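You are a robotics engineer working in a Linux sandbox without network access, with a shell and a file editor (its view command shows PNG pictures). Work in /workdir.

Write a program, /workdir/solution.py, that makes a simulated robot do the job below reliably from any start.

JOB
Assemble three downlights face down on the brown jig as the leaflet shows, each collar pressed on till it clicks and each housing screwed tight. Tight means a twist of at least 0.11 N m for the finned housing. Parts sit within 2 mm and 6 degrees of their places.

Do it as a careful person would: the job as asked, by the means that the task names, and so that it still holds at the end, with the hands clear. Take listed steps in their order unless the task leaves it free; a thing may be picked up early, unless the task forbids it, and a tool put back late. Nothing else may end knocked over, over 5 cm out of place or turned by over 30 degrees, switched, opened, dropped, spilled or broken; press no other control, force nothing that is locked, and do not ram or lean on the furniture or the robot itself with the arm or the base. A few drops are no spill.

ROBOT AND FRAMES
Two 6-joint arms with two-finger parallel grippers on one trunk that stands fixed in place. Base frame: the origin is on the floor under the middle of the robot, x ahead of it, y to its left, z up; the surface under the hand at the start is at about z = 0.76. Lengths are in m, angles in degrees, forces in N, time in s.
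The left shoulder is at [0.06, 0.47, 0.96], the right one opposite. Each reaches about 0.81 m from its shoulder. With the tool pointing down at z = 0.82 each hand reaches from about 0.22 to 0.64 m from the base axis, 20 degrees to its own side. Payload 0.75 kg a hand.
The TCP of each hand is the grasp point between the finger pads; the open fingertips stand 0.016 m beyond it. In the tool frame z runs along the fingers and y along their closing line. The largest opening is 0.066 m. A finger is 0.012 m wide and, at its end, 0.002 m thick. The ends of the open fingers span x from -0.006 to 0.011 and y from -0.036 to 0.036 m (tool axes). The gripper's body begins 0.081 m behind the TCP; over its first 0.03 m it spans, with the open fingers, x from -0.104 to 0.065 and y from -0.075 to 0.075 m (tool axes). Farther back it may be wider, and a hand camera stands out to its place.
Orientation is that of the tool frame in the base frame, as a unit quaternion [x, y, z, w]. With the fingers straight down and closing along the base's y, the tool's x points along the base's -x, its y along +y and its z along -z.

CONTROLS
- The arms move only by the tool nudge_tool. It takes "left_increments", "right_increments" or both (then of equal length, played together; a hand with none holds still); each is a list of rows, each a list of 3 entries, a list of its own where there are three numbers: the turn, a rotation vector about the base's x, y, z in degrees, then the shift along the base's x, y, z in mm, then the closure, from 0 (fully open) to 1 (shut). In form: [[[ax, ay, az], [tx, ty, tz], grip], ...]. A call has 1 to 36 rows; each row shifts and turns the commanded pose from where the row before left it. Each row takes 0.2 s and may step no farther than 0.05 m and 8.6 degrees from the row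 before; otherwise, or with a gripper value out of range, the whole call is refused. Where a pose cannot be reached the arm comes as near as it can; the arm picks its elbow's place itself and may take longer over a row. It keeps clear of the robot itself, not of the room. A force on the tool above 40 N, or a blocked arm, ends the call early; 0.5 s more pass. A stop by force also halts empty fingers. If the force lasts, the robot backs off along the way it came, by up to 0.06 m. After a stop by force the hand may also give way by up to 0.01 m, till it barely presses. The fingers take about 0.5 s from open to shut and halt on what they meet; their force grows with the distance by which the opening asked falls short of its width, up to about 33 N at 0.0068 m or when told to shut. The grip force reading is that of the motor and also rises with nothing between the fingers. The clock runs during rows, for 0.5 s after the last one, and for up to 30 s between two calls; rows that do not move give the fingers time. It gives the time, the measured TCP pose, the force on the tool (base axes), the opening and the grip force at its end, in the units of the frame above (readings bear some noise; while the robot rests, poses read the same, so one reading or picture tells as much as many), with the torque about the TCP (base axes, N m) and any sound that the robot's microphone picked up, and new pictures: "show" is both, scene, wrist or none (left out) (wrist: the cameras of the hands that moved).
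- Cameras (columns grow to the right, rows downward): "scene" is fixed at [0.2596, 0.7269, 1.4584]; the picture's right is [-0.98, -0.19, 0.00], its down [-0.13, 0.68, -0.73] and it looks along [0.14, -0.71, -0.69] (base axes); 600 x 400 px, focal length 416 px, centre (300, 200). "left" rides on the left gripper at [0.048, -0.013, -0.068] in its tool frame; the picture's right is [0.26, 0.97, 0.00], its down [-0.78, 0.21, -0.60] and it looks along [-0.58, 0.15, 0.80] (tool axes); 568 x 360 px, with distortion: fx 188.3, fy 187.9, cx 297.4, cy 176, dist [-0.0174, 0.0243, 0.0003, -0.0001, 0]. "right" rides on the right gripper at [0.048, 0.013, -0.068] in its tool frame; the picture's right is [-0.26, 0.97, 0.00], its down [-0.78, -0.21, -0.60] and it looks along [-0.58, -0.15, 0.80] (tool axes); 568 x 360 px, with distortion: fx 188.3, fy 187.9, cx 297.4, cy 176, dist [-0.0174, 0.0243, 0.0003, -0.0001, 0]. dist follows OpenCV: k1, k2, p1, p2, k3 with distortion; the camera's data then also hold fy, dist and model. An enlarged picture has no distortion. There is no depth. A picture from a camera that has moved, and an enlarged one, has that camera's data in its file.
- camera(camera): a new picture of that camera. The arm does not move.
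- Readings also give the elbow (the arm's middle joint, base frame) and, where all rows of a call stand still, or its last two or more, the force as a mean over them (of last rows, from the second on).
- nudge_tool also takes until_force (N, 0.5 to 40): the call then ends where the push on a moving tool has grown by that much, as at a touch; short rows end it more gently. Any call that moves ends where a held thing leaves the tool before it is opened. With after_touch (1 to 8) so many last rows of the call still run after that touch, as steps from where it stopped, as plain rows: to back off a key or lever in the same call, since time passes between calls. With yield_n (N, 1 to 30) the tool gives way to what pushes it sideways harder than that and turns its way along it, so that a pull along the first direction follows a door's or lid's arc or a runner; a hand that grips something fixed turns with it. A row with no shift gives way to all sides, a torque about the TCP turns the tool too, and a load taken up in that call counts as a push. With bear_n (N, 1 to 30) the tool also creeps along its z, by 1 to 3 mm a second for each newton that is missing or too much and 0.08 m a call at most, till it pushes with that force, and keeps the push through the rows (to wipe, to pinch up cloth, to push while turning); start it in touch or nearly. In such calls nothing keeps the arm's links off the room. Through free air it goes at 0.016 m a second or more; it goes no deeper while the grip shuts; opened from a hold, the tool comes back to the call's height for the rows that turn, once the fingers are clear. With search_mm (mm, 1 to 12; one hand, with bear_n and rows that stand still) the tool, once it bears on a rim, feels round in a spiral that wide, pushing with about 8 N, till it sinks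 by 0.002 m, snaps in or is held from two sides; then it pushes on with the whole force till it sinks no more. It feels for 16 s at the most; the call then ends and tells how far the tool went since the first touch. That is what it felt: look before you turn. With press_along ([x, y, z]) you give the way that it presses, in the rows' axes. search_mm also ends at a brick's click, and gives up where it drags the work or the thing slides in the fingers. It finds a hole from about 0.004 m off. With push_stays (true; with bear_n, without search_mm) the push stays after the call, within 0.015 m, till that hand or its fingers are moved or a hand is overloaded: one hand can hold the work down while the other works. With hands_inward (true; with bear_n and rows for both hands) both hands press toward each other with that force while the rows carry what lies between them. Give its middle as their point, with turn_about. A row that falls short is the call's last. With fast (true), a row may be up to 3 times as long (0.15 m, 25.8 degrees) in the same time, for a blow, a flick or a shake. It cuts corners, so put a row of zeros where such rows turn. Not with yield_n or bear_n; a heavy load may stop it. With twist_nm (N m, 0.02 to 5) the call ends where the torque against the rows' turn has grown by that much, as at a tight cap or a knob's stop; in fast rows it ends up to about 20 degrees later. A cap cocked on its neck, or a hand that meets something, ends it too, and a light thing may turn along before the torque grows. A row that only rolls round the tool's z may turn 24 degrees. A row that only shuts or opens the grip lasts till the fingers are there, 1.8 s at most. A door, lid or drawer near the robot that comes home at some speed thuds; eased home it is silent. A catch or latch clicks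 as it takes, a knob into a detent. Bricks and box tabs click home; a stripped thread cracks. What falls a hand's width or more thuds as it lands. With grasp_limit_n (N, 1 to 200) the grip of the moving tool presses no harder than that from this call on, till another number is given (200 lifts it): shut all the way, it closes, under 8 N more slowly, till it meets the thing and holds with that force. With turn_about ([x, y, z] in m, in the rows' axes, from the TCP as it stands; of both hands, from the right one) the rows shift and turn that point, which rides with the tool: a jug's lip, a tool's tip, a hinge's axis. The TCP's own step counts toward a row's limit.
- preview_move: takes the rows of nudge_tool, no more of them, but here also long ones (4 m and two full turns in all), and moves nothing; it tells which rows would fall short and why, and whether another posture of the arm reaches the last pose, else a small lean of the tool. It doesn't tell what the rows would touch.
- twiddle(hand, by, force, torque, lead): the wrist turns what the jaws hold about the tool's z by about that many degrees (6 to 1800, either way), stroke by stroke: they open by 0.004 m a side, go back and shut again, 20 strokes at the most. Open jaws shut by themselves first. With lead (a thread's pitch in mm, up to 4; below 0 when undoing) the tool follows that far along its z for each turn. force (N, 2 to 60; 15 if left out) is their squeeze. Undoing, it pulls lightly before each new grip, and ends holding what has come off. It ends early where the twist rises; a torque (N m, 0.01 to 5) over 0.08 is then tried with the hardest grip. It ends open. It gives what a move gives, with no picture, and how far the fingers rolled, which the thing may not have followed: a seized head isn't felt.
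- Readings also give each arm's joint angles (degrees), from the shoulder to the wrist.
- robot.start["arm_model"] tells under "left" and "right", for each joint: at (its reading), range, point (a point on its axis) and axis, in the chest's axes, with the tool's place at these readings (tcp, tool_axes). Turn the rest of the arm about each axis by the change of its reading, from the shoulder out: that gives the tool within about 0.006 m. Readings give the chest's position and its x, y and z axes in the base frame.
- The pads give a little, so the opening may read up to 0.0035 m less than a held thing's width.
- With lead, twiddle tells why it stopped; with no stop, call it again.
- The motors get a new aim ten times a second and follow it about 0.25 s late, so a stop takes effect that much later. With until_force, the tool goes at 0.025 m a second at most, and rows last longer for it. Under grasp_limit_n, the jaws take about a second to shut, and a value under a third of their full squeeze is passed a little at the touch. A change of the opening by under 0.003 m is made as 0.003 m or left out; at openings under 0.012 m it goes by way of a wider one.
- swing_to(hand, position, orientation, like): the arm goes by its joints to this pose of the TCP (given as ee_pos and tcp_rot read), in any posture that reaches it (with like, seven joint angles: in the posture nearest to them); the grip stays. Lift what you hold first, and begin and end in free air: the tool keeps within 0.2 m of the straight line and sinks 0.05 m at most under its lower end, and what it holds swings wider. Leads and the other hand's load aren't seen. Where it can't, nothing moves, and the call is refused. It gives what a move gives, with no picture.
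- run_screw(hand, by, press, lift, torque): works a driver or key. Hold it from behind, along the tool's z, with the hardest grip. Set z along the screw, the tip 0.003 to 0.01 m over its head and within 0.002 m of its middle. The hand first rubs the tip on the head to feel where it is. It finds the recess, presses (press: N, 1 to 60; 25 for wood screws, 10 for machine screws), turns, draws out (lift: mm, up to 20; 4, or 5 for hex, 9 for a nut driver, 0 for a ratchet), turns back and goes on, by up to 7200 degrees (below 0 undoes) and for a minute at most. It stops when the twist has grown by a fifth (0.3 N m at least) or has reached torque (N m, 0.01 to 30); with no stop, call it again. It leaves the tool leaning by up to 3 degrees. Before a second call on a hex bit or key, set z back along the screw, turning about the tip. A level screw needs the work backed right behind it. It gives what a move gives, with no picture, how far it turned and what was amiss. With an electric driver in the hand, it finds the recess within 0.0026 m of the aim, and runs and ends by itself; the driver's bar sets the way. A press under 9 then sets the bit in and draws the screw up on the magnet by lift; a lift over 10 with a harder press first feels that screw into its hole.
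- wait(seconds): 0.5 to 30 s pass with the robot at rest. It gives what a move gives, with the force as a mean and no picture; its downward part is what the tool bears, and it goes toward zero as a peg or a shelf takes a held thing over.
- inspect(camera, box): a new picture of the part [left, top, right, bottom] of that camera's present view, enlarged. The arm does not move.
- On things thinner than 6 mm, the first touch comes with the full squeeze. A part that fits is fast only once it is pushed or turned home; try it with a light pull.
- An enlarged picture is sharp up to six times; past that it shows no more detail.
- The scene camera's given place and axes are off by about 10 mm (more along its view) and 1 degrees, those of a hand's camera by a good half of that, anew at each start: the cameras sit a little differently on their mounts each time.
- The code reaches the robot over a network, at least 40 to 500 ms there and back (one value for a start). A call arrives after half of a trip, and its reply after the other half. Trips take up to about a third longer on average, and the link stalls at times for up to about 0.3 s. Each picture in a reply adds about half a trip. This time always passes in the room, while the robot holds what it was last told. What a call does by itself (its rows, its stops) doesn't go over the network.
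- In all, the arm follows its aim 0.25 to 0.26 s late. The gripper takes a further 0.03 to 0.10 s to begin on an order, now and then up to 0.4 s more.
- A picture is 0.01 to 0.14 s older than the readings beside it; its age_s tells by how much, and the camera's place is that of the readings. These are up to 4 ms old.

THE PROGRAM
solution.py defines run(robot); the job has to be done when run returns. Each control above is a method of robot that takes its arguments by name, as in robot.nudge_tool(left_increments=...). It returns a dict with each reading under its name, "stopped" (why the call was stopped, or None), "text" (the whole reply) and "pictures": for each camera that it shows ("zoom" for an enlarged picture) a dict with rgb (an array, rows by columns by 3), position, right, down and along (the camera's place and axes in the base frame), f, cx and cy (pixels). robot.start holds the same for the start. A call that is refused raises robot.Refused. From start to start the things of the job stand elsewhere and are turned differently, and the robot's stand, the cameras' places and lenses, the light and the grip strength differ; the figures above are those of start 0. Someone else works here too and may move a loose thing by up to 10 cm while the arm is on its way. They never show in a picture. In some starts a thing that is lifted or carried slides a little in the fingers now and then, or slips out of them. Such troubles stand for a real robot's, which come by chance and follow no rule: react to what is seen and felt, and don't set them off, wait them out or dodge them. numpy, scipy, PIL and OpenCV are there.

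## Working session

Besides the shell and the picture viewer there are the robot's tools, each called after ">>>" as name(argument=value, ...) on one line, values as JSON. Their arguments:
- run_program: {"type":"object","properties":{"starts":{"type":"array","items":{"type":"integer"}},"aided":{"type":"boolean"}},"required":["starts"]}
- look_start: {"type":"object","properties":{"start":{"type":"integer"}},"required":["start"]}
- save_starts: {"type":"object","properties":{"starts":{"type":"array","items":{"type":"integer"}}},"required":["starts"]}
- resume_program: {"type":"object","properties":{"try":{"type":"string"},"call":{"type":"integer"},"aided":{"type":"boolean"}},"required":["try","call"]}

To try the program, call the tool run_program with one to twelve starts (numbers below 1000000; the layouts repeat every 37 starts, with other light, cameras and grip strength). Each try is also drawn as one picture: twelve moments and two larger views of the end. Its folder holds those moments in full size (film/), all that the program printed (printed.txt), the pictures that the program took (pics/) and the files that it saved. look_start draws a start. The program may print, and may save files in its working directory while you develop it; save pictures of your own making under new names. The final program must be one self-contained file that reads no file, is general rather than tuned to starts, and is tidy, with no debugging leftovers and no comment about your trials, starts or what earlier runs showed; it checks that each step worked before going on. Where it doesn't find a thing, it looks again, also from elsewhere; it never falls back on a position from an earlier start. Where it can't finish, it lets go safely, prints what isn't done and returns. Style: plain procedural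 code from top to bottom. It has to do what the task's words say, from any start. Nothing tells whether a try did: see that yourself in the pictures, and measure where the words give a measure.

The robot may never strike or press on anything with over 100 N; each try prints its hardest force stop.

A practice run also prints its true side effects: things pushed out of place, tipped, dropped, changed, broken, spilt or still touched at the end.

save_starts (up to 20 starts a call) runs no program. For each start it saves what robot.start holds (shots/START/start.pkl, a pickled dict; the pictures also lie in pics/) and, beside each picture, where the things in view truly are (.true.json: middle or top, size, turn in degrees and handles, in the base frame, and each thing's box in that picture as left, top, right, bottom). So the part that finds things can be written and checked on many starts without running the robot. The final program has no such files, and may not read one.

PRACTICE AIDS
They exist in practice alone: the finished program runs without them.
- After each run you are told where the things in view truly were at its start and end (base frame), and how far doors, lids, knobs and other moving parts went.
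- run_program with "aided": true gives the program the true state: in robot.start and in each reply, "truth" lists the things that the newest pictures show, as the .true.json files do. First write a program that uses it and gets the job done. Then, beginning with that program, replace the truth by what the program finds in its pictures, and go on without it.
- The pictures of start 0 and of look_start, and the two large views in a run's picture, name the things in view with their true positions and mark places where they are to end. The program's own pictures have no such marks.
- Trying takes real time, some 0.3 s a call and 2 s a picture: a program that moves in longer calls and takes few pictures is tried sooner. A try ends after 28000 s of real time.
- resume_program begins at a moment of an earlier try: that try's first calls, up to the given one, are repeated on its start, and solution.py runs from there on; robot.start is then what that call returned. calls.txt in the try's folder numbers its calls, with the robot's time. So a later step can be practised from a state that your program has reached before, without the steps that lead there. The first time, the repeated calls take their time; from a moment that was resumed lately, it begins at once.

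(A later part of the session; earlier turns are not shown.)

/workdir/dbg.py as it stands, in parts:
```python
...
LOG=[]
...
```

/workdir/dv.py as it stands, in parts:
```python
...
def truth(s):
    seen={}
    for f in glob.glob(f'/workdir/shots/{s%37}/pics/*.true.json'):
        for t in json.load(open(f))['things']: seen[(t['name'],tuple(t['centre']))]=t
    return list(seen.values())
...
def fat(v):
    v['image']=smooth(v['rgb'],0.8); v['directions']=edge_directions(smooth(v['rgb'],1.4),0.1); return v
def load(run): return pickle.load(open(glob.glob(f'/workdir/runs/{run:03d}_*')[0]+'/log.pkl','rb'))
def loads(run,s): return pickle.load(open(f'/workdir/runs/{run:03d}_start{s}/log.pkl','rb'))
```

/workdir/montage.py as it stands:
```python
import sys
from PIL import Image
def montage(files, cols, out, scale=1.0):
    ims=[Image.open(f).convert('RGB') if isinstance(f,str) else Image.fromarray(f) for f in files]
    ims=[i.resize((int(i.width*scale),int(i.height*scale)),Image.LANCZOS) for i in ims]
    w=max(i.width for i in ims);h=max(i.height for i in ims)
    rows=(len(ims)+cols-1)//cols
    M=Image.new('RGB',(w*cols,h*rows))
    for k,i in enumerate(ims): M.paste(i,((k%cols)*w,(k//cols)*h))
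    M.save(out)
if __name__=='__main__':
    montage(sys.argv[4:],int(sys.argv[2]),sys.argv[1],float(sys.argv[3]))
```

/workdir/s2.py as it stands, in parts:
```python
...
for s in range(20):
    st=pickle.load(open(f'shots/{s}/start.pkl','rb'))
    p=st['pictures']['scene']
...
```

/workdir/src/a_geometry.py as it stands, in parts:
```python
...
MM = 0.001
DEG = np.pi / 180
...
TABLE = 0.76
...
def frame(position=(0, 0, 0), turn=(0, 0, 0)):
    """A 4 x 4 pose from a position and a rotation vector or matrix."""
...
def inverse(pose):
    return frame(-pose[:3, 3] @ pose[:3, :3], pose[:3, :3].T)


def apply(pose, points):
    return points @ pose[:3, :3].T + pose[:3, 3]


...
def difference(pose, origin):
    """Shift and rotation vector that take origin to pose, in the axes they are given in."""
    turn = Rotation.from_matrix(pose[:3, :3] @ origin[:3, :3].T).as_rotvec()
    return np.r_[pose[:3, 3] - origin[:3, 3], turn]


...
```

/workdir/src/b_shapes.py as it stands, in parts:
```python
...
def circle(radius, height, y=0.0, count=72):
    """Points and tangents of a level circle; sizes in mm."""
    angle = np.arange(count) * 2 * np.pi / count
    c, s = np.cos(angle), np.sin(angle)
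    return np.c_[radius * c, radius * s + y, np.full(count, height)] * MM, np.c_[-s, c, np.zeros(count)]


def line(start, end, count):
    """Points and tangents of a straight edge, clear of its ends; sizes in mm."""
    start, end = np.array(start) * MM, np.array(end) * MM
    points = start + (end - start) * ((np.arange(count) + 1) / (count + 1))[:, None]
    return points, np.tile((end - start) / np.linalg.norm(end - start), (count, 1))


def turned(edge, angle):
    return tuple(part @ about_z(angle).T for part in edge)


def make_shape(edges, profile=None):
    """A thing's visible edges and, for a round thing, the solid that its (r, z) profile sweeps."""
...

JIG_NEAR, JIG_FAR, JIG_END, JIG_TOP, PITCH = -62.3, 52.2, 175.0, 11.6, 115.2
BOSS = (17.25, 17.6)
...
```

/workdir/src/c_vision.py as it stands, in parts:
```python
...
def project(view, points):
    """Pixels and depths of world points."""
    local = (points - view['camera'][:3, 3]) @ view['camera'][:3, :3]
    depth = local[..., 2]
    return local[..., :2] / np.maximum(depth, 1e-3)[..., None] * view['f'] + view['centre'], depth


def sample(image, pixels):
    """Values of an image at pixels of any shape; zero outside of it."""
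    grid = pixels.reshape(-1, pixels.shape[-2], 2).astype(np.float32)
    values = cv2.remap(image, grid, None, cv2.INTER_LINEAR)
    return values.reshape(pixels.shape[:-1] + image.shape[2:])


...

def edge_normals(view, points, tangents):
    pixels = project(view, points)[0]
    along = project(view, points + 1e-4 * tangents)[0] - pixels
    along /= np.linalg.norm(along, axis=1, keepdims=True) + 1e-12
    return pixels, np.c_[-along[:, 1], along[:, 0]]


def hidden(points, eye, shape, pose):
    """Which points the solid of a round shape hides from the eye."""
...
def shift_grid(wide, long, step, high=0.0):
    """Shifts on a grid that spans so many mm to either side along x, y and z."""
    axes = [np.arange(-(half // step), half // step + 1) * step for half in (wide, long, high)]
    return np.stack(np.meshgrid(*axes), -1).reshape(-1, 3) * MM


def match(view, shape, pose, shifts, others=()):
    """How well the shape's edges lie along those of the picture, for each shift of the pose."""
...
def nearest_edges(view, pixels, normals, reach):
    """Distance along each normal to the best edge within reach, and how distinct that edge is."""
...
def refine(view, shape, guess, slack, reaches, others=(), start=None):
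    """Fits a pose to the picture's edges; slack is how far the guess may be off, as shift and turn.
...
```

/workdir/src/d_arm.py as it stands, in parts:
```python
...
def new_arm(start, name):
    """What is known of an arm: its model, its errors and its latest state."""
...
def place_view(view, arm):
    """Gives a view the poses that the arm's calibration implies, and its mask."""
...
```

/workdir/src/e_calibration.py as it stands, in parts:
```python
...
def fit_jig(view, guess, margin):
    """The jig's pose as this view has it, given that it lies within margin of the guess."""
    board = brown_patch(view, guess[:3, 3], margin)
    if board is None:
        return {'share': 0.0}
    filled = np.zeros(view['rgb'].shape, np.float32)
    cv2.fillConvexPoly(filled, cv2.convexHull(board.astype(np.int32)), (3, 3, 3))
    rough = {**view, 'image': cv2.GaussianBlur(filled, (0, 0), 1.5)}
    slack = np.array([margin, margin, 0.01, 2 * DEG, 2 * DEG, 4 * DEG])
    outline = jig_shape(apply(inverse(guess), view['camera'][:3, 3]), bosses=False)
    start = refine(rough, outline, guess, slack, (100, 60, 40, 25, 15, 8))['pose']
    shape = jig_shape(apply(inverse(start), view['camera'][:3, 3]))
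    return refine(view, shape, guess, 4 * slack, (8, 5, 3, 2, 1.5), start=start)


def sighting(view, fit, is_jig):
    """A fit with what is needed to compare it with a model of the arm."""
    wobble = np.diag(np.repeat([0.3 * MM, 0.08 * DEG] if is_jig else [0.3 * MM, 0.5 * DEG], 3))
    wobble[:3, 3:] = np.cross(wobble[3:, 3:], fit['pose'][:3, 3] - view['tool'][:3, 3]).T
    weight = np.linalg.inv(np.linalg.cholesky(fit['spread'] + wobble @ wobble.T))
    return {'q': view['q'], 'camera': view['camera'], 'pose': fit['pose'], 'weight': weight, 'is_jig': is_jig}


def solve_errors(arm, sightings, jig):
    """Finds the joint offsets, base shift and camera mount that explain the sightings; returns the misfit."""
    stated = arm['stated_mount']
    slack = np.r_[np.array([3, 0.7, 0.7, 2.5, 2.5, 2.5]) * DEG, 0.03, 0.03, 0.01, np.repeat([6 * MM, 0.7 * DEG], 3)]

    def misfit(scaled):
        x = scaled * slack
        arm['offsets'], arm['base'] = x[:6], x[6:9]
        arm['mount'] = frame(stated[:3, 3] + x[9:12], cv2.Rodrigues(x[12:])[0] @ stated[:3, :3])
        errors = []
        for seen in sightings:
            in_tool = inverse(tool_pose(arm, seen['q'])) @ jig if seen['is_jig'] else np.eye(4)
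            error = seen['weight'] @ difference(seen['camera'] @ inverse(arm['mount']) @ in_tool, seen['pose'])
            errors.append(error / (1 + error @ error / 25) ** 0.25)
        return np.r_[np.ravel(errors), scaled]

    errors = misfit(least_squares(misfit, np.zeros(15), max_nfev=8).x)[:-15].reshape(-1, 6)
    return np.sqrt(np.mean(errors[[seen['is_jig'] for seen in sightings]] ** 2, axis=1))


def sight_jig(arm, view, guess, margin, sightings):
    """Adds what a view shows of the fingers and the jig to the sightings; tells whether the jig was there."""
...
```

View /workdir/v/a.png

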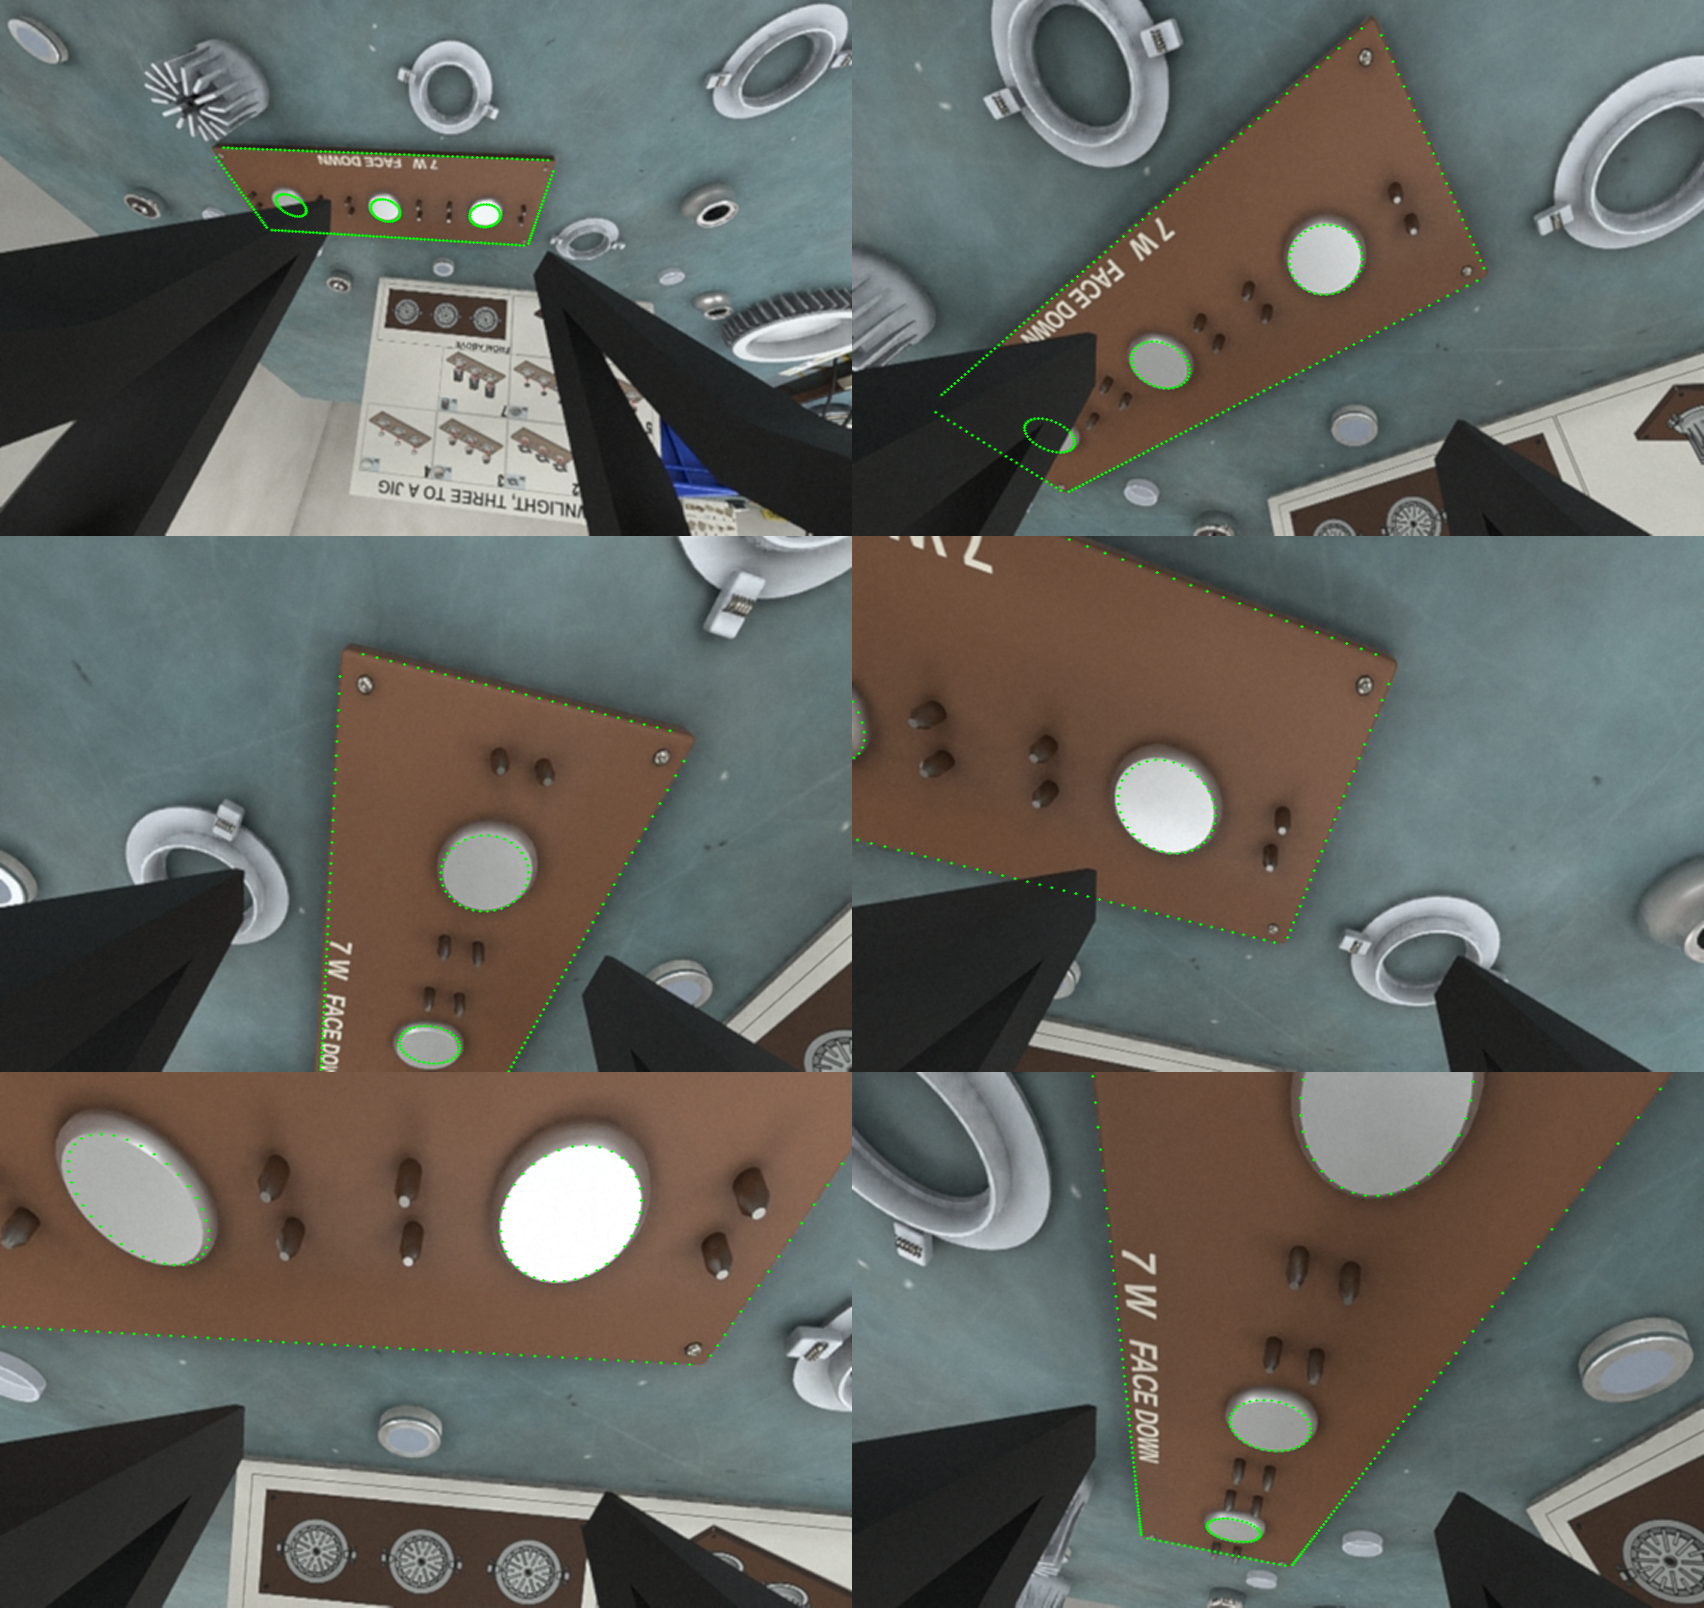

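```bash
cd /workdir && cat > ba2.py <<'E'
from dv import *
def vismask(view,shape,pose,others=()):
    world=apply(pose,shape['points']); pixels,depth=project(view,world)
    seen=(depth>0.02)&(sample(view['free'],pixels)>0)
    for o,p in ((shape,pose),*others): seen&=~hidden(world,view['camera'][:3,3],o,p)
    return seen
def ba(items,make,x0,sig,slack,reaches,verbose=True):
    """items: dicts view,pose,guess,others; make(x,item)->shape"""
    x=np.array(x0,float); x0=x.copy(); sig=np.array(sig,float)
    for reach in reaches:
        H=np.diag(sig**-2.); g=-(x-x0)/sig**2; keep=[]; stats=[]
        for it in items:
            v,pose=it['view'],it['pose']; sh=make(x,it); seen=vismask(v,sh,pose,it.get('others',()))
            if seen.sum()<12: keep.append(None); continue
            world=apply(pose,sh['points'][seen]); px,n=edge_normals(v,world,sh['tangents'][seen]@pose[:3,:3].T)
            gaps,st=nearest_edges(v,px,n,reach); depth=project(v,world)[1]
            toward=np.c_[n*v['f'],-((px-v['centre'])*n).sum(1)]/depth[:,None]@v['camera'][:3,:3].T
            A=np.c_[toward,np.cross(world-pose[:3,3],toward)]
            B=np.stack([(((make(x+0.1*e,it)['points']-sh['points'])[seen]@pose[:3,:3].T)*toward).sum(1)/0.1 for e in np.eye(len(x))],1)
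            w=st/(1+(gaps/(0.25*reach))**2)/reach**2
            sl=it.get('slack',slack)
            Haa=np.linalg.inv(A.T@(A*w[:,None])+np.diag(sl**-2.)); Hab=A.T@(B*w[:,None]); ga=A.T@(w*gaps)-difference(pose,it['guess'])/sl**2
            H+=B.T@(B*w[:,None])-Hab.T@Haa@Hab; g+=B.T@(w*gaps)-Hab.T@Haa@ga
            keep.append((Haa,Hab,ga)); good=np.full(len(seen),np.nan); good[seen]=st*(abs(gaps)<1.2); it['good']=good; stats.append(np.nanmean(good))
        dx=np.linalg.solve(H,g); x+=dx
        for it,k in zip(items,keep):
            if k is None: continue
            s=k[0]@(k[2]-k[1]@dx); it['pose']=frame(it['pose'][:3,3]+s[:3],cv2.Rodrigues(s[3:])[0]@it['pose'][:3,:3])
        if verbose: print(reach,x.round(2),np.mean(stats).round(3))
    return x
RUNS=[(25,9),(25,10),(25,11),(26,8),(26,19),(26,4),(26,13),(26,14),(26,16)]
E
cat > s4.py <<'E'
from ba2 import *
def make(x,it):
    near,far,end,top,pitch,br,bz,bot,px,py,pz,pr=x
    eye=it['eye']
    corners=[(near,-end),(near,end),(far,end),(far,-end)]
    facing=[eye[0]<(near-25)*MM,eye[1]>(end+25)*MM,eye[0]>(far+25)*MM,eye[1]<-(end+25)*MM] if 'facing' not in it else it['facing']
    it['facing']=facing
    edges=[line((*corners[k],top),(*corners[(k+1)%4],top),c) for k,c in enumerate((70,24,70,24))]
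    edges+=[circle(br,bz,y=k*pitch,count=36) for k in(-1,0,1)]
    for k in (-1,0,1):
        for a in(-1,1):
            for b in(-1,1):
                P,T=circle(pr,pz,y=k*pitch+a*py,count=6); edges.append((P+[b*px*MM,0,0],T))
    edges+=[line((*corners[k],bot),(*corners[(k+1)%4],bot),c) for k,c in enumerate((70,24,70,24)) if facing[k]]
    return make_shape(edges)
x0=[-62.3,52.2,175,11.6,115.2,17.25,17.6,0.3,8,40.5,30,1.2]
items=[]
for run,s in RUNS:
    L=loads(run,s); arms={e[1]['name']:(e[1],e[2]) for e in L if e[0]=='arm'}
    for e in L:
        if e[0]=='cal' and e[2]['f']>250:
            arm,jig=arms[e[1]]; v=fat(place_view(e[2],arm))
            items.append(dict(view=v,pose=jig.copy(),guess=jig,eye=apply(inverse(jig),v['camera'][:3,3]),s=s))
slack=np.repeat([5*MM,1*DEG],3)
x=ba(items,make,x0,[1e-3]*12,slack,(10,7,5,3))
x=ba(items,make,x0,[3,3,3,1e-3,1e-3,1,3,3,2,2,3,.5],slack,(3,3,2,2,1.5,1.5,1.5,1.5))
G=np.array([it['good'][:188+108+72] for it in items]); idx=np.cumsum([0,70,24,70,24,36,36,36,72])
print([np.nanmean(G[:,a:b]).round(2) for a,b in zip(idx,idx[1:])],np.nanmean(np.concatenate([it['good'][368:] for it in items])))
for s in sorted({it['s'] for it in items}):
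    print(s,ba([dict(it) for it in items if it['s']==s],make,x,[3,3,3,1e-3,1e-3,1,3,3,2,2,3,.5],slack,(2,1.5,1.5,1.5),False).round(2))
E
time python s4.py
```

```text
10 [-62.3   52.2  175.    11.6  115.2   17.25  17.6    0.3    8.    40.5   30.     1.2 ] 0.617
7 [-62.3   52.2  175.    11.6  115.2   17.25  17.6    0.3    8.    40.5   30.     1.2 ] 0.694
5 [-62.3   52.2  175.    11.6  115.2   17.25  17.6    0.3    8.    40.5   30.     1.2 ] 0.719
3 [-62.3   52.2  175.    11.6  115.2   17.25  17.6    0.3    8.    40.5   30.     1.2 ] 0.734
3 [-62.28  52.33 175.09  11.6  115.2   17.2   18.27   1.23   8.01  40.48  30.16   1.18] 0.738
3 [-62.26  52.37 175.1   11.6  115.2   17.17  18.42   1.34   8.01  40.47  29.96   1.15] 0.745
2 [-62.26  52.36 175.1   11.6  115.2   17.16  18.48   1.34   8.02  40.47  29.89   1.13] 0.749
2 [-62.26  52.36 175.1   11.6  115.2   17.15  18.5    1.34   8.04  40.47  29.79   1.12] 0.75
1.5 [-62.26  52.35 175.1   11.6  115.2   17.15  18.52   1.33   8.05  40.48  29.76   1.12] 0.75
1.5 [-62.26  52.35 175.1   11.6  115.2   17.14  18.53   1.33   8.06  40.49  29.72   1.11] 0.75
1.5 [-62.26  52.35 175.1   11.6  115.2   17.14  18.53   1.33   8.08  40.5   29.68   1.1 ] 0.751
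1.5 [-62.26  52.34 175.1   11.6  115.2   17.14  18.53   1.33   8.09  40.51  29.63   1.1 ] 0.751
[np.float64(0.87), np.float64(0.87), np.float64(0.88), np.float64(0.89), np.float64(0.91), np.float64(0.92), np.float64(0.91), np.float64(0.23)] 0.7768340856654117
4 [-62.2   52.39 175.06  11.6  115.2   17.18  18.49   0.99   8.13  40.5   29.55   1.12]
8 [-62.33  52.38 175.07  11.6  115.2   17.08  18.32   1.49   8.34  40.53  29.05   1.08]
9 [-62.38  52.33 175.21  11.6  115.2   17.15  18.66   1.33   8.12  40.56  29.32   1.02]
10 [-62.29  52.38 175.17  11.6  115.2   17.13  18.56   1.33   8.29  40.49  29.57   1.08]
11 [-62.28  52.39 175.16  11.6  115.2   17.1   18.56   1.33   8.16  40.46  29.48   1.08]
13 [-62.11  52.37 174.96  11.6  115.2   17.14  18.43   1.07   8.08  40.53  29.31   1.03]
14 [-62.33  52.35 175.18  11.6  115.2   17.17  18.68   1.33   8.05  40.59  29.4    1.07]
16 [-62.28  52.44 175.19  11.6  115.2   17.24  18.77   1.33   8.05  40.54  29.38   1.04]
19 [-62.33  52.33 175.25  11.6  115.2   17.11  18.62   1.33   8.03  40.52  29.4    1.05]
real	0m24.211s
user	0m23.773s
sys	0m0.498s
```

```bash
cd /workdir && python - <<'E'
s=open('src/b_shapes.py').read()
old=s[s.index("JIG_NEAR, JIG_FAR"):]
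new='''JIG_NEAR, JIG_FAR, JIG_END, JIG_FOOT, JIG_TOP, PITCH = -62.25, 52.35, 175.1, 1.7, 12.0, 115.2
BOSS = (17.15, 18.9)


def jig_shape(eye, outline=False):
    """The jig's edges, or only its outline, as an eye at this place in the jig's frame sees them."""
    corners = [(JIG_NEAR, -JIG_END), (JIG_NEAR, JIG_END), (JIG_FAR, JIG_END), (JIG_FAR, -JIG_END)]
    beyond = [JIG_NEAR - eye[0] / MM, eye[1] / MM - JIG_END, eye[0] / MM - JIG_FAR, -JIG_END - eye[1] / MM]
    edges = [] if outline else [circle(*BOSS, y=k * PITCH, count=36) for k in (-1, 0, 1)]
    for k, count in enumerate((70, 24, 70, 24)):
        heights = [JIG_TOP] if beyond[k] < 25 else [JIG_FOOT] if outline else [JIG_FOOT, JIG_TOP]
        edges += [line((*corners[k], height), (*corners[(k + 1) % 4], height), count) for height in heights]
    return make_shape(edges)


'''
open('src/b_shapes.py','w').write(s.replace(old,new))
s=open('src/e_calibration.py').read()
old=s[s.index("    outline = jig_shape("):s.index("def sighting")]
new='''    outline = jig_shape(apply(inverse(guess), view['camera'][:3, 3]), outline=True)
    fits = []
    for start in (guess, refine(rough, outline, guess, slack, (100, 60, 40, 25, 15, 8))['pose']):
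        shape = jig_shape(apply(inverse(start), view['camera'][:3, 3]))
        fits += [refine(view, shape, guess, 4 * slack, reaches, start=start)
                 for reaches in ((12, 8, 5, 3, 2, 1.5), (5, 3, 2, 1.5))]
    return max(fits, key=lambda fit: fit['share'])


'''
open('src/e_calibration.py','w').write(s.replace(old,new))
E
cat > s5.py <<'E'
from ba2 import *
import time
out={}
for run,s in RUNS:
    L=loads(run,s); st=pickle.load(open(f'shots/{s}/start.pkl','rb')); jig=None
    for name in('left','right'):
        arm=new_arm(st,name); S=[]; t=time.time(); shares=[]
        old=[e for e in L if e[0]=='arm' and e[1]['name']==name][0]
        for k,e in enumerate([e for e in L if e[0]=='cal' and e[1]==name]):
            v=fat(place_view(e[2],arm))
            ok=sight_jig(arm,v,old[2] if jig is None else jig,0.06 if k==0 else 0.04,S); shares.append(LOG[-1][3]['share'])
            if jig is None: jig=frame([*S[-1]['pose'][:2,3],TABLE])
            m=solve_errors(arm,S,jig)
        print(s,name[0],m.round(1),np.round(min(shares),2),(arm['offsets']/DEG).round(1),(arm['base']/MM).round(1),(difference(arm['mount'],arm['stated_mount'])/np.repeat([MM,DEG],3)).round(1),round(time.time()-t,1))
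        out[s,name]=(arm,jig)
pickle.dump(out,open('arms26.pkl','wb'))
E
time python s5.py
```

```text
9 l [0.8 0.8 0.7 0.8 0.7 0.7 1.2 0.8 0.6 0.9] 0.87 [-0.7  0.5 -0.2  2.9 -0.  -2.1] [-13.3  -7.9   1.8] [-2.5 -7.2 -4.9 -0.9  0.5  0.1] 3.4
9 r [0.9 0.7 1.  0.6 0.6 0.8 0.9 1.  0.5 0.4] 0.84 [ 1.3  0.5 -0.1 -4.7  0.9  1.6] [-8.9 -0.5  2.6] [-3.5 -1.6  3.4  0.2 -0.   0.3] 4.0
10 l [0.4 0.4 0.3 0.4 0.3 0.3 0.3 0.2 0.3 0.4] 0.86 [ 1.3 -0.6  0.3 -4.1 -0.5 -0.7] [14.4  8.9 -1.3] [-5.3 -6.3  0.9  0.3 -0.2 -0.1] 3.9
10 r [0.5 0.7 1.1 0.4 0.6 0.8 0.6 0.5 0.7 0.5] 0.84 [ 0.2  0.4 -0.1 -0.6 -2.4 -2.9] [7.7 4.8 3.7] [-9.  -4.5 11.1  0.4  0.2  0.1] 3.9
11 l [0.2 0.4 0.4 0.3 0.3 0.3 0.5 0.4 0.2 0.4] 0.86 [-0.1  0.  -0.3  0.1  2.3 -1.9] [  8.  -13.4  -0.4] [-3.1  0.3  1.9  0.  -0.1 -0.3] 3.9
11 r [0.4 0.5 0.7 0.5 0.4 0.4 0.5 0.3 0.3 0.3] 0.88 [ 0.4  0.3 -0.3 -1.5  0.6  0.9] [  3.9 -13.4   1.2] [-6.2 -2.1  5.9 -0.1  0.4 -0. ] 4.3
8 l [0.5 2.1 0.1 1.7 0.5 0.2 0.5 0.5 0.4 0.7] 0.75 [-1.5 -0.4 -0.   4.4  1.2 -2.5] [-17.3 -14.9  -3. ] [-4.3 -1.5  8.  -0.4  0.2  0.1] 4.3
8 r [0.5 0.5 0.7 0.4 0.4 0.5 0.8 0.8 0.5 0.3] 0.89 [ 0.9  0.1 -0.  -2.7 -0.8  3.1] [-21.5 -10.8   0.7] [-0.6  2.2  1.8  0.2 -0.2 -0.1] 3.8
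19 l [0.6 0.4 0.5 0.5 0.3 0.2 0.4 0.3 0.3 0.3] 0.86 [ 1.  -0.5  0.2 -2.7  0.6  1. ] [11.6 -1.1 -0.5] [-2.3  2.  -3.4 -0.9 -0.3 -0.1] 4.3
19 r [0.3 0.5 0.4 0.6 0.4 0.6 0.7 0.4 0.1 0.3] 0.84 [ 0.4 -0.1 -0.3 -0.8  0.6 -0.3] [10.6 -3.4 -0.4] [-6.1 -3.8  0.8  0.   0.2 -0.1] 4.3
4 l [0.4 0.6 0.2 0.3 0.4 0.4 1.1 1.  0.5 0.7] 0.83 [ 0.8 -0.3  0.5 -1.7 -1.4 -2.8] [-1.2  2.6  1. ] [ 0.1  0.4 10.6 -0.1 -0.  -0.1] 4.4
4 r [0.3 0.4 0.4 0.4 0.5 0.5 0.3 0.4 0.4 0.3] 0.88 [-1.4 -0.3  0.2  5.  -1.4 -2.9] [-1.2 -2.9  0.6] [-6.   0.5  4.7  0.1 -0.4  0.2] 3.8
13 l [0.5 0.8 0.4 0.3 0.3 0.4 1.5 0.6 0.5 0.3] 0.77 [-0.  -0.2 -0.1  0.1  0.7 -5.4] [ -2.7 -12.2  -0.4] [ 0.6  1.4  2.1 -0.   0.4  0.4] 4.2
13 r [0.4 0.5 0.6 0.5 0.3 0.3 0.5 0.4 0.4 0.4] 0.89 [ 0.1  0.2 -0.4 -0.7 -0.2  7.3] [ -7.3 -10.7   0.1] [ 1.3  2.7 -3.5 -0.1 -0.3  0.1] 4.0
14 l [0.5 0.5 0.5 0.5 0.5 0.3 0.4 0.6 0.5 0.8] 0.87 [ 0.8  0.2 -0.5 -1.8 -1.7  1.7] [-1.8 16.2  0.4] [ 2.5  1.3 -1.2  0.1 -0.3 -0.3] 3.5
14 r [0.6 0.7 0.5 0.4 0.5 0.6 1.  0.6 0.4 0.4] 0.86 [ 0.7  0.3 -0.3 -2.   1.1 -4.6] [ 9.7 16.5  1.5] [ 2.7 -4.8  6.5  0.5  0.3 -0.1] 4.0
16 l [0.4 0.4 0.5 0.3 0.4 0.3 0.6 0.3 0.2 0.5] 0.86 [-0.2 -0.1  0.1  0.8  1.1  2.2] [ 3.8 -7.6  0.6] [ 2.5 -1.5  5.3  0.4 -0.5 -0.5] 3.9
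16 r [0.4 0.7 0.4 0.4 0.5 0.5 0.7 0.3 0.3 0.6] 0.82 [-0.6 -0.3  0.3  2.3  1.6  0.4] [ 6.6 -9.9  1. ] [-4.8 -0.8 -0.3  0.2  0.2 -0.7] 4.9
real	1m13.430s
user	1m9.791s
sys	0m4.049s
```

```bash
cd /workdir && sed -i "s/> 0.55/> 0.65/g" src/e_calibration.py && cat >> src/b_shapes.py <<'E'
def ring_shape():
    edges = [circle(35.5, 3), circle(24.65, 13), circle(23.45, 13), circle(20.1, 2.8)]
    ear = [line((33, -4.5, 8.5), (44, -4.5, 8.5), 6), line((33, 4.5, 8.5), (44, 4.5, 8.5), 6),
           line((44, -4.5, 8.5), (44, 4.5, 8.5), 5)]
    return make_shape(edges + ear + [turned(edge, np.pi) for edge in ear],
                      [(20, 0), (35.5, 0), (35.5, 3), (24.65, 3), (24.65, 13), (23.45, 13), (23.45, 3), (20, 3)])


def housing_shape():
    fin = [line((11, side, 62), (26.3, side, 62), 4) for side in (-1, 1)]
    return make_shape([circle(28.5, 0)] + [turned(edge, k * np.pi / 8) for k in range(16) for edge in fin],
                      [(0, 0), (28.5, 0), (26.3, 62), (0, 62)])


SHAPES = {
    'ring': ring_shape(),
    'bowl': make_shape([circle(10.9, 23.4), circle(15.5, 25.7), circle(22, 0)],
                       [(0, 0), (22, 0), (21, 10), (15.5, 20), (15.5, 25.7), (13.7, 25.7), (13.7, 23.4), (0, 23.4)]),
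    'lens': make_shape([circle(13.3, 8.3), circle(13.3, 1)], [(0, 0), (13.3, 0), (13.3, 8.3), (0, 8.3)]),
    'collar': make_shape([circle(4.9, 22.5, count=36), circle(16.15, 17.5), circle(18.1, 17), circle(19, 0)],
                         [(0, 0), (19, 0), (18.1, 17), (8, 17.5), (6.1, 22.3), (0, 22.3)]),
    'led': make_shape([circle(9.9, 9.5), circle(14.7, 9.2), circle(14.75, 0)], [(0, 0), (14.75, 0), (14.75, 9.3), (0, 9.3)]),
    'housing': housing_shape()}


E
cat > s6.py <<'E'
from ba2 import *
import time
NAMES={'trim ring':'ring','small bowl':'bowl','spot lens':'lens','small collar':'collar','led module':'led','finned housing':'housing'}
ARMS=pickle.load(open('arms26.pkl','rb'))
def views_of(run,s):
    return [fat(place_view(e[2],ARMS[s,e[1]][0])) for e in loads(run,s) if e[0]=='survey']
def tr(s):
    b=(ARMS[s,'left'][0]['base']+ARMS[s,'right'][0]['base'])/2
    return [(NAMES[t['name']],np.array([*t['centre'][:2],TABLE])+b*[1,1,0],t['yaw']*DEG) for t in truth(s) if t['name'] in NAMES]
if __name__=='__main__':
  shifts=shift_grid(20,20,1)
  for run,s in RUNS[3:5]:
    V=views_of(run,s)
    for kind,p,yaw in sorted(tr(s),key=lambda t:t[0]):
        line_=f'{s} {kind:8s}'
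        best=[]
        for v in V:
            px=project(v,p[None]+[0,0,0.01])[0]
            if sample(cv2.erode(v['free'],np.ones((25,25)),borderValue=0),px)[0]==0 or np.linalg.norm(v['camera'][:2,3]-p[:2])>0.3: continue
            sc={k:match(v,SHAPES[k],frame(p,[0,0,yaw]),shifts) for k in SHAPES}
            best.append(([sc[k].max() for k in SHAPES],shifts[sc[kind].argmax()][:2]/MM))
        print(line_,len(best),np.mean([b[0] for b in best],0).round(2) if best else '',[tuple(b[1].round().astype(int).tolist()) for b in best])
E
time python s6.py
```

```text
8 bowl     2 [0.49 0.93 0.89 0.72 0.87 0.35] [(1, -1), (2, 1)]
8 bowl     2 [0.49 0.96 0.89 0.64 0.82 0.26] [(0, 2), (2, 3)]
8 bowl     2 [0.46 0.91 0.87 0.75 0.8  0.34] [(4, 1), (4, 0)]
8 collar   3 [0.41 0.73 0.73 0.81 0.75 0.37] [(2, -1), (2, -1), (1, 0)]
8 collar   3 [0.42 0.73 0.78 0.85 0.73 0.26] [(2, -1), (3, -1), (2, 0)]
8 collar   4 [0.41 0.71 0.77 0.8  0.72 0.28] [(3, -1), (4, 1), (2, 1), (2, 0)]
8 housing  3 [0.32 0.34 0.45 0.36 0.33 0.87] [(2, -2), (1, 0), (2, 0)]
8 housing  3 [0.4  0.34 0.45 0.4  0.37 0.83] [(2, -1), (3, 1), (2, 2)]
8 led      1 [0.35 0.75 0.91 0.66 0.97 0.19] [(1, 0)]
8 led      3 [0.37 0.65 0.9  0.61 0.91 0.28] [(2, 0), (2, 0), (2, 1)]
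8 led      2 [0.32 0.68 0.92 0.63 0.93 0.29] [(1, 0), (1, 0)]
8 lens     3 [0.21 0.54 0.97 0.42 0.67 0.2 ] [(1, 0), (1, 1), (1, 1)]
8 lens     1 [0.17 0.51 0.97 0.37 0.69 0.13] [(2, 1)]
8 ring     1 [0.84 0.72 0.75 0.75 0.71 0.34] [(-1, 1)]
8 ring     2 [0.84 0.75 0.71 0.7  0.67 0.37] [(2, 0), (2, 1)]
8 ring     2 [0.81 0.7  0.7  0.69 0.7  0.33] [(-1, 0), (-1, 3)]
19 bowl     2 [0.43 0.89 0.84 0.79 0.85 0.25] [(2, 1), (3, 1)]
19 bowl     3 [0.44 0.9  0.79 0.69 0.77 0.32] [(0, 1), (1, 0), (3, 0)]
19 bowl     2 [0.48 0.92 0.89 0.7  0.88 0.32] [(-2, 0), (0, -1)]
19 collar   2 [0.47 0.81 0.84 0.88 0.85 0.28] [(0, -1), (0, 0)]
19 collar   1 [0.48 0.78 0.82 0.85 0.8  0.27] [(-1, 0)]
19 housing  2 [0.29 0.3  0.43 0.32 0.35 0.76] [(3, 0), (0, 0)]
19 housing  3 [0.32 0.28 0.41 0.29 0.29 0.76] [(3, -3), (2, -2), (-1, -1)]
19 led      1 [0.34 0.78 0.97 0.72 0.95 0.26] [(0, -1)]
19 led      2 [0.38 0.74 0.92 0.67 0.95 0.29] [(0, -1), (0, 0)]
19 led      3 [0.33 0.67 0.86 0.6  0.92 0.19] [(0, -1), (0, 0), (1, 0)]
19 lens     0  []
19 lens     1 [0.16 0.5  0.96 0.33 0.7  0.12] [(-1, 0)]
19 lens     2 [0.23 0.56 0.96 0.44 0.68 0.19] [(-2, 0), (-1, -1)]
19 ring     2 [0.81 0.71 0.69 0.67 0.69 0.28] [(-1, -1), (-2, -1)]
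19 ring     3 [0.83 0.69 0.72 0.68 0.7  0.35] [(1, 1), (-1, -1), (-1, 0)]
19 ring     3 [0.83 0.68 0.67 0.66 0.63 0.3 ] [(0, 2), (0, 0), (0, 0)]
real	0m7.020s
user	0m6.741s
sys	0m0.403s
```

```bash
cd /workdir && cat > s7.py <<'E'
from s6 import *
shifts=shift_grid(6,6,1)
rows={k:[] for k in SHAPES}; tiles={k:[] for k in SHAPES}
H={'ring':13,'bowl':25,'lens':8,'collar':19,'led':9.4,'housing':62}
for run,s in RUNS:
    V=views_of(run,s)
    for kind,p,yaw in tr(s):
        for v in V:
            px=project(v,p[None]+[0,0,0.01])[0]
            if sample(cv2.erode(v['free'],np.ones((35,35)),borderValue=0),px)[0]==0 or np.linalg.norm(v['camera'][:2,3]-p[:2])>0.3: continue
            sc=match(v,SHAPES[kind],frame(p,[0,0,yaw]),shifts); c=p+shifts[sc.argmax()]
            g=np.stack(np.meshgrid(np.arange(-40,40),np.arange(-40,40)),-1)*(1.2 if kind in('ring','housing') else 0.75)
            P=c+np.dstack([g,np.full(g.shape[:2],H[kind])])*MM
            tiles[kind].append(sample(v['rgb'],project(v,P)[0]))
rng=np.random.default_rng(0)
im=np.vstack([np.hstack([tiles[k][i] for i in idx[r*21:r*21+21]]) for k in SHAPES for idx in [np.sort(rng.choice(len(tiles[k]),42,replace=len(tiles[k])<42))] for r in (0,1)])
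cv2.imwrite('v/a.png',im[...,::-1]); print({k:len(t) for k,t in tiles.items()})
E
time python s7.py
```

```text
{'ring': 50, 'bowl': 55, 'lens': 25, 'collar': 60, 'led': 60, 'housing': 41}
real	0m5.612s
user	0m4.812s
sys	0m0.232s
```

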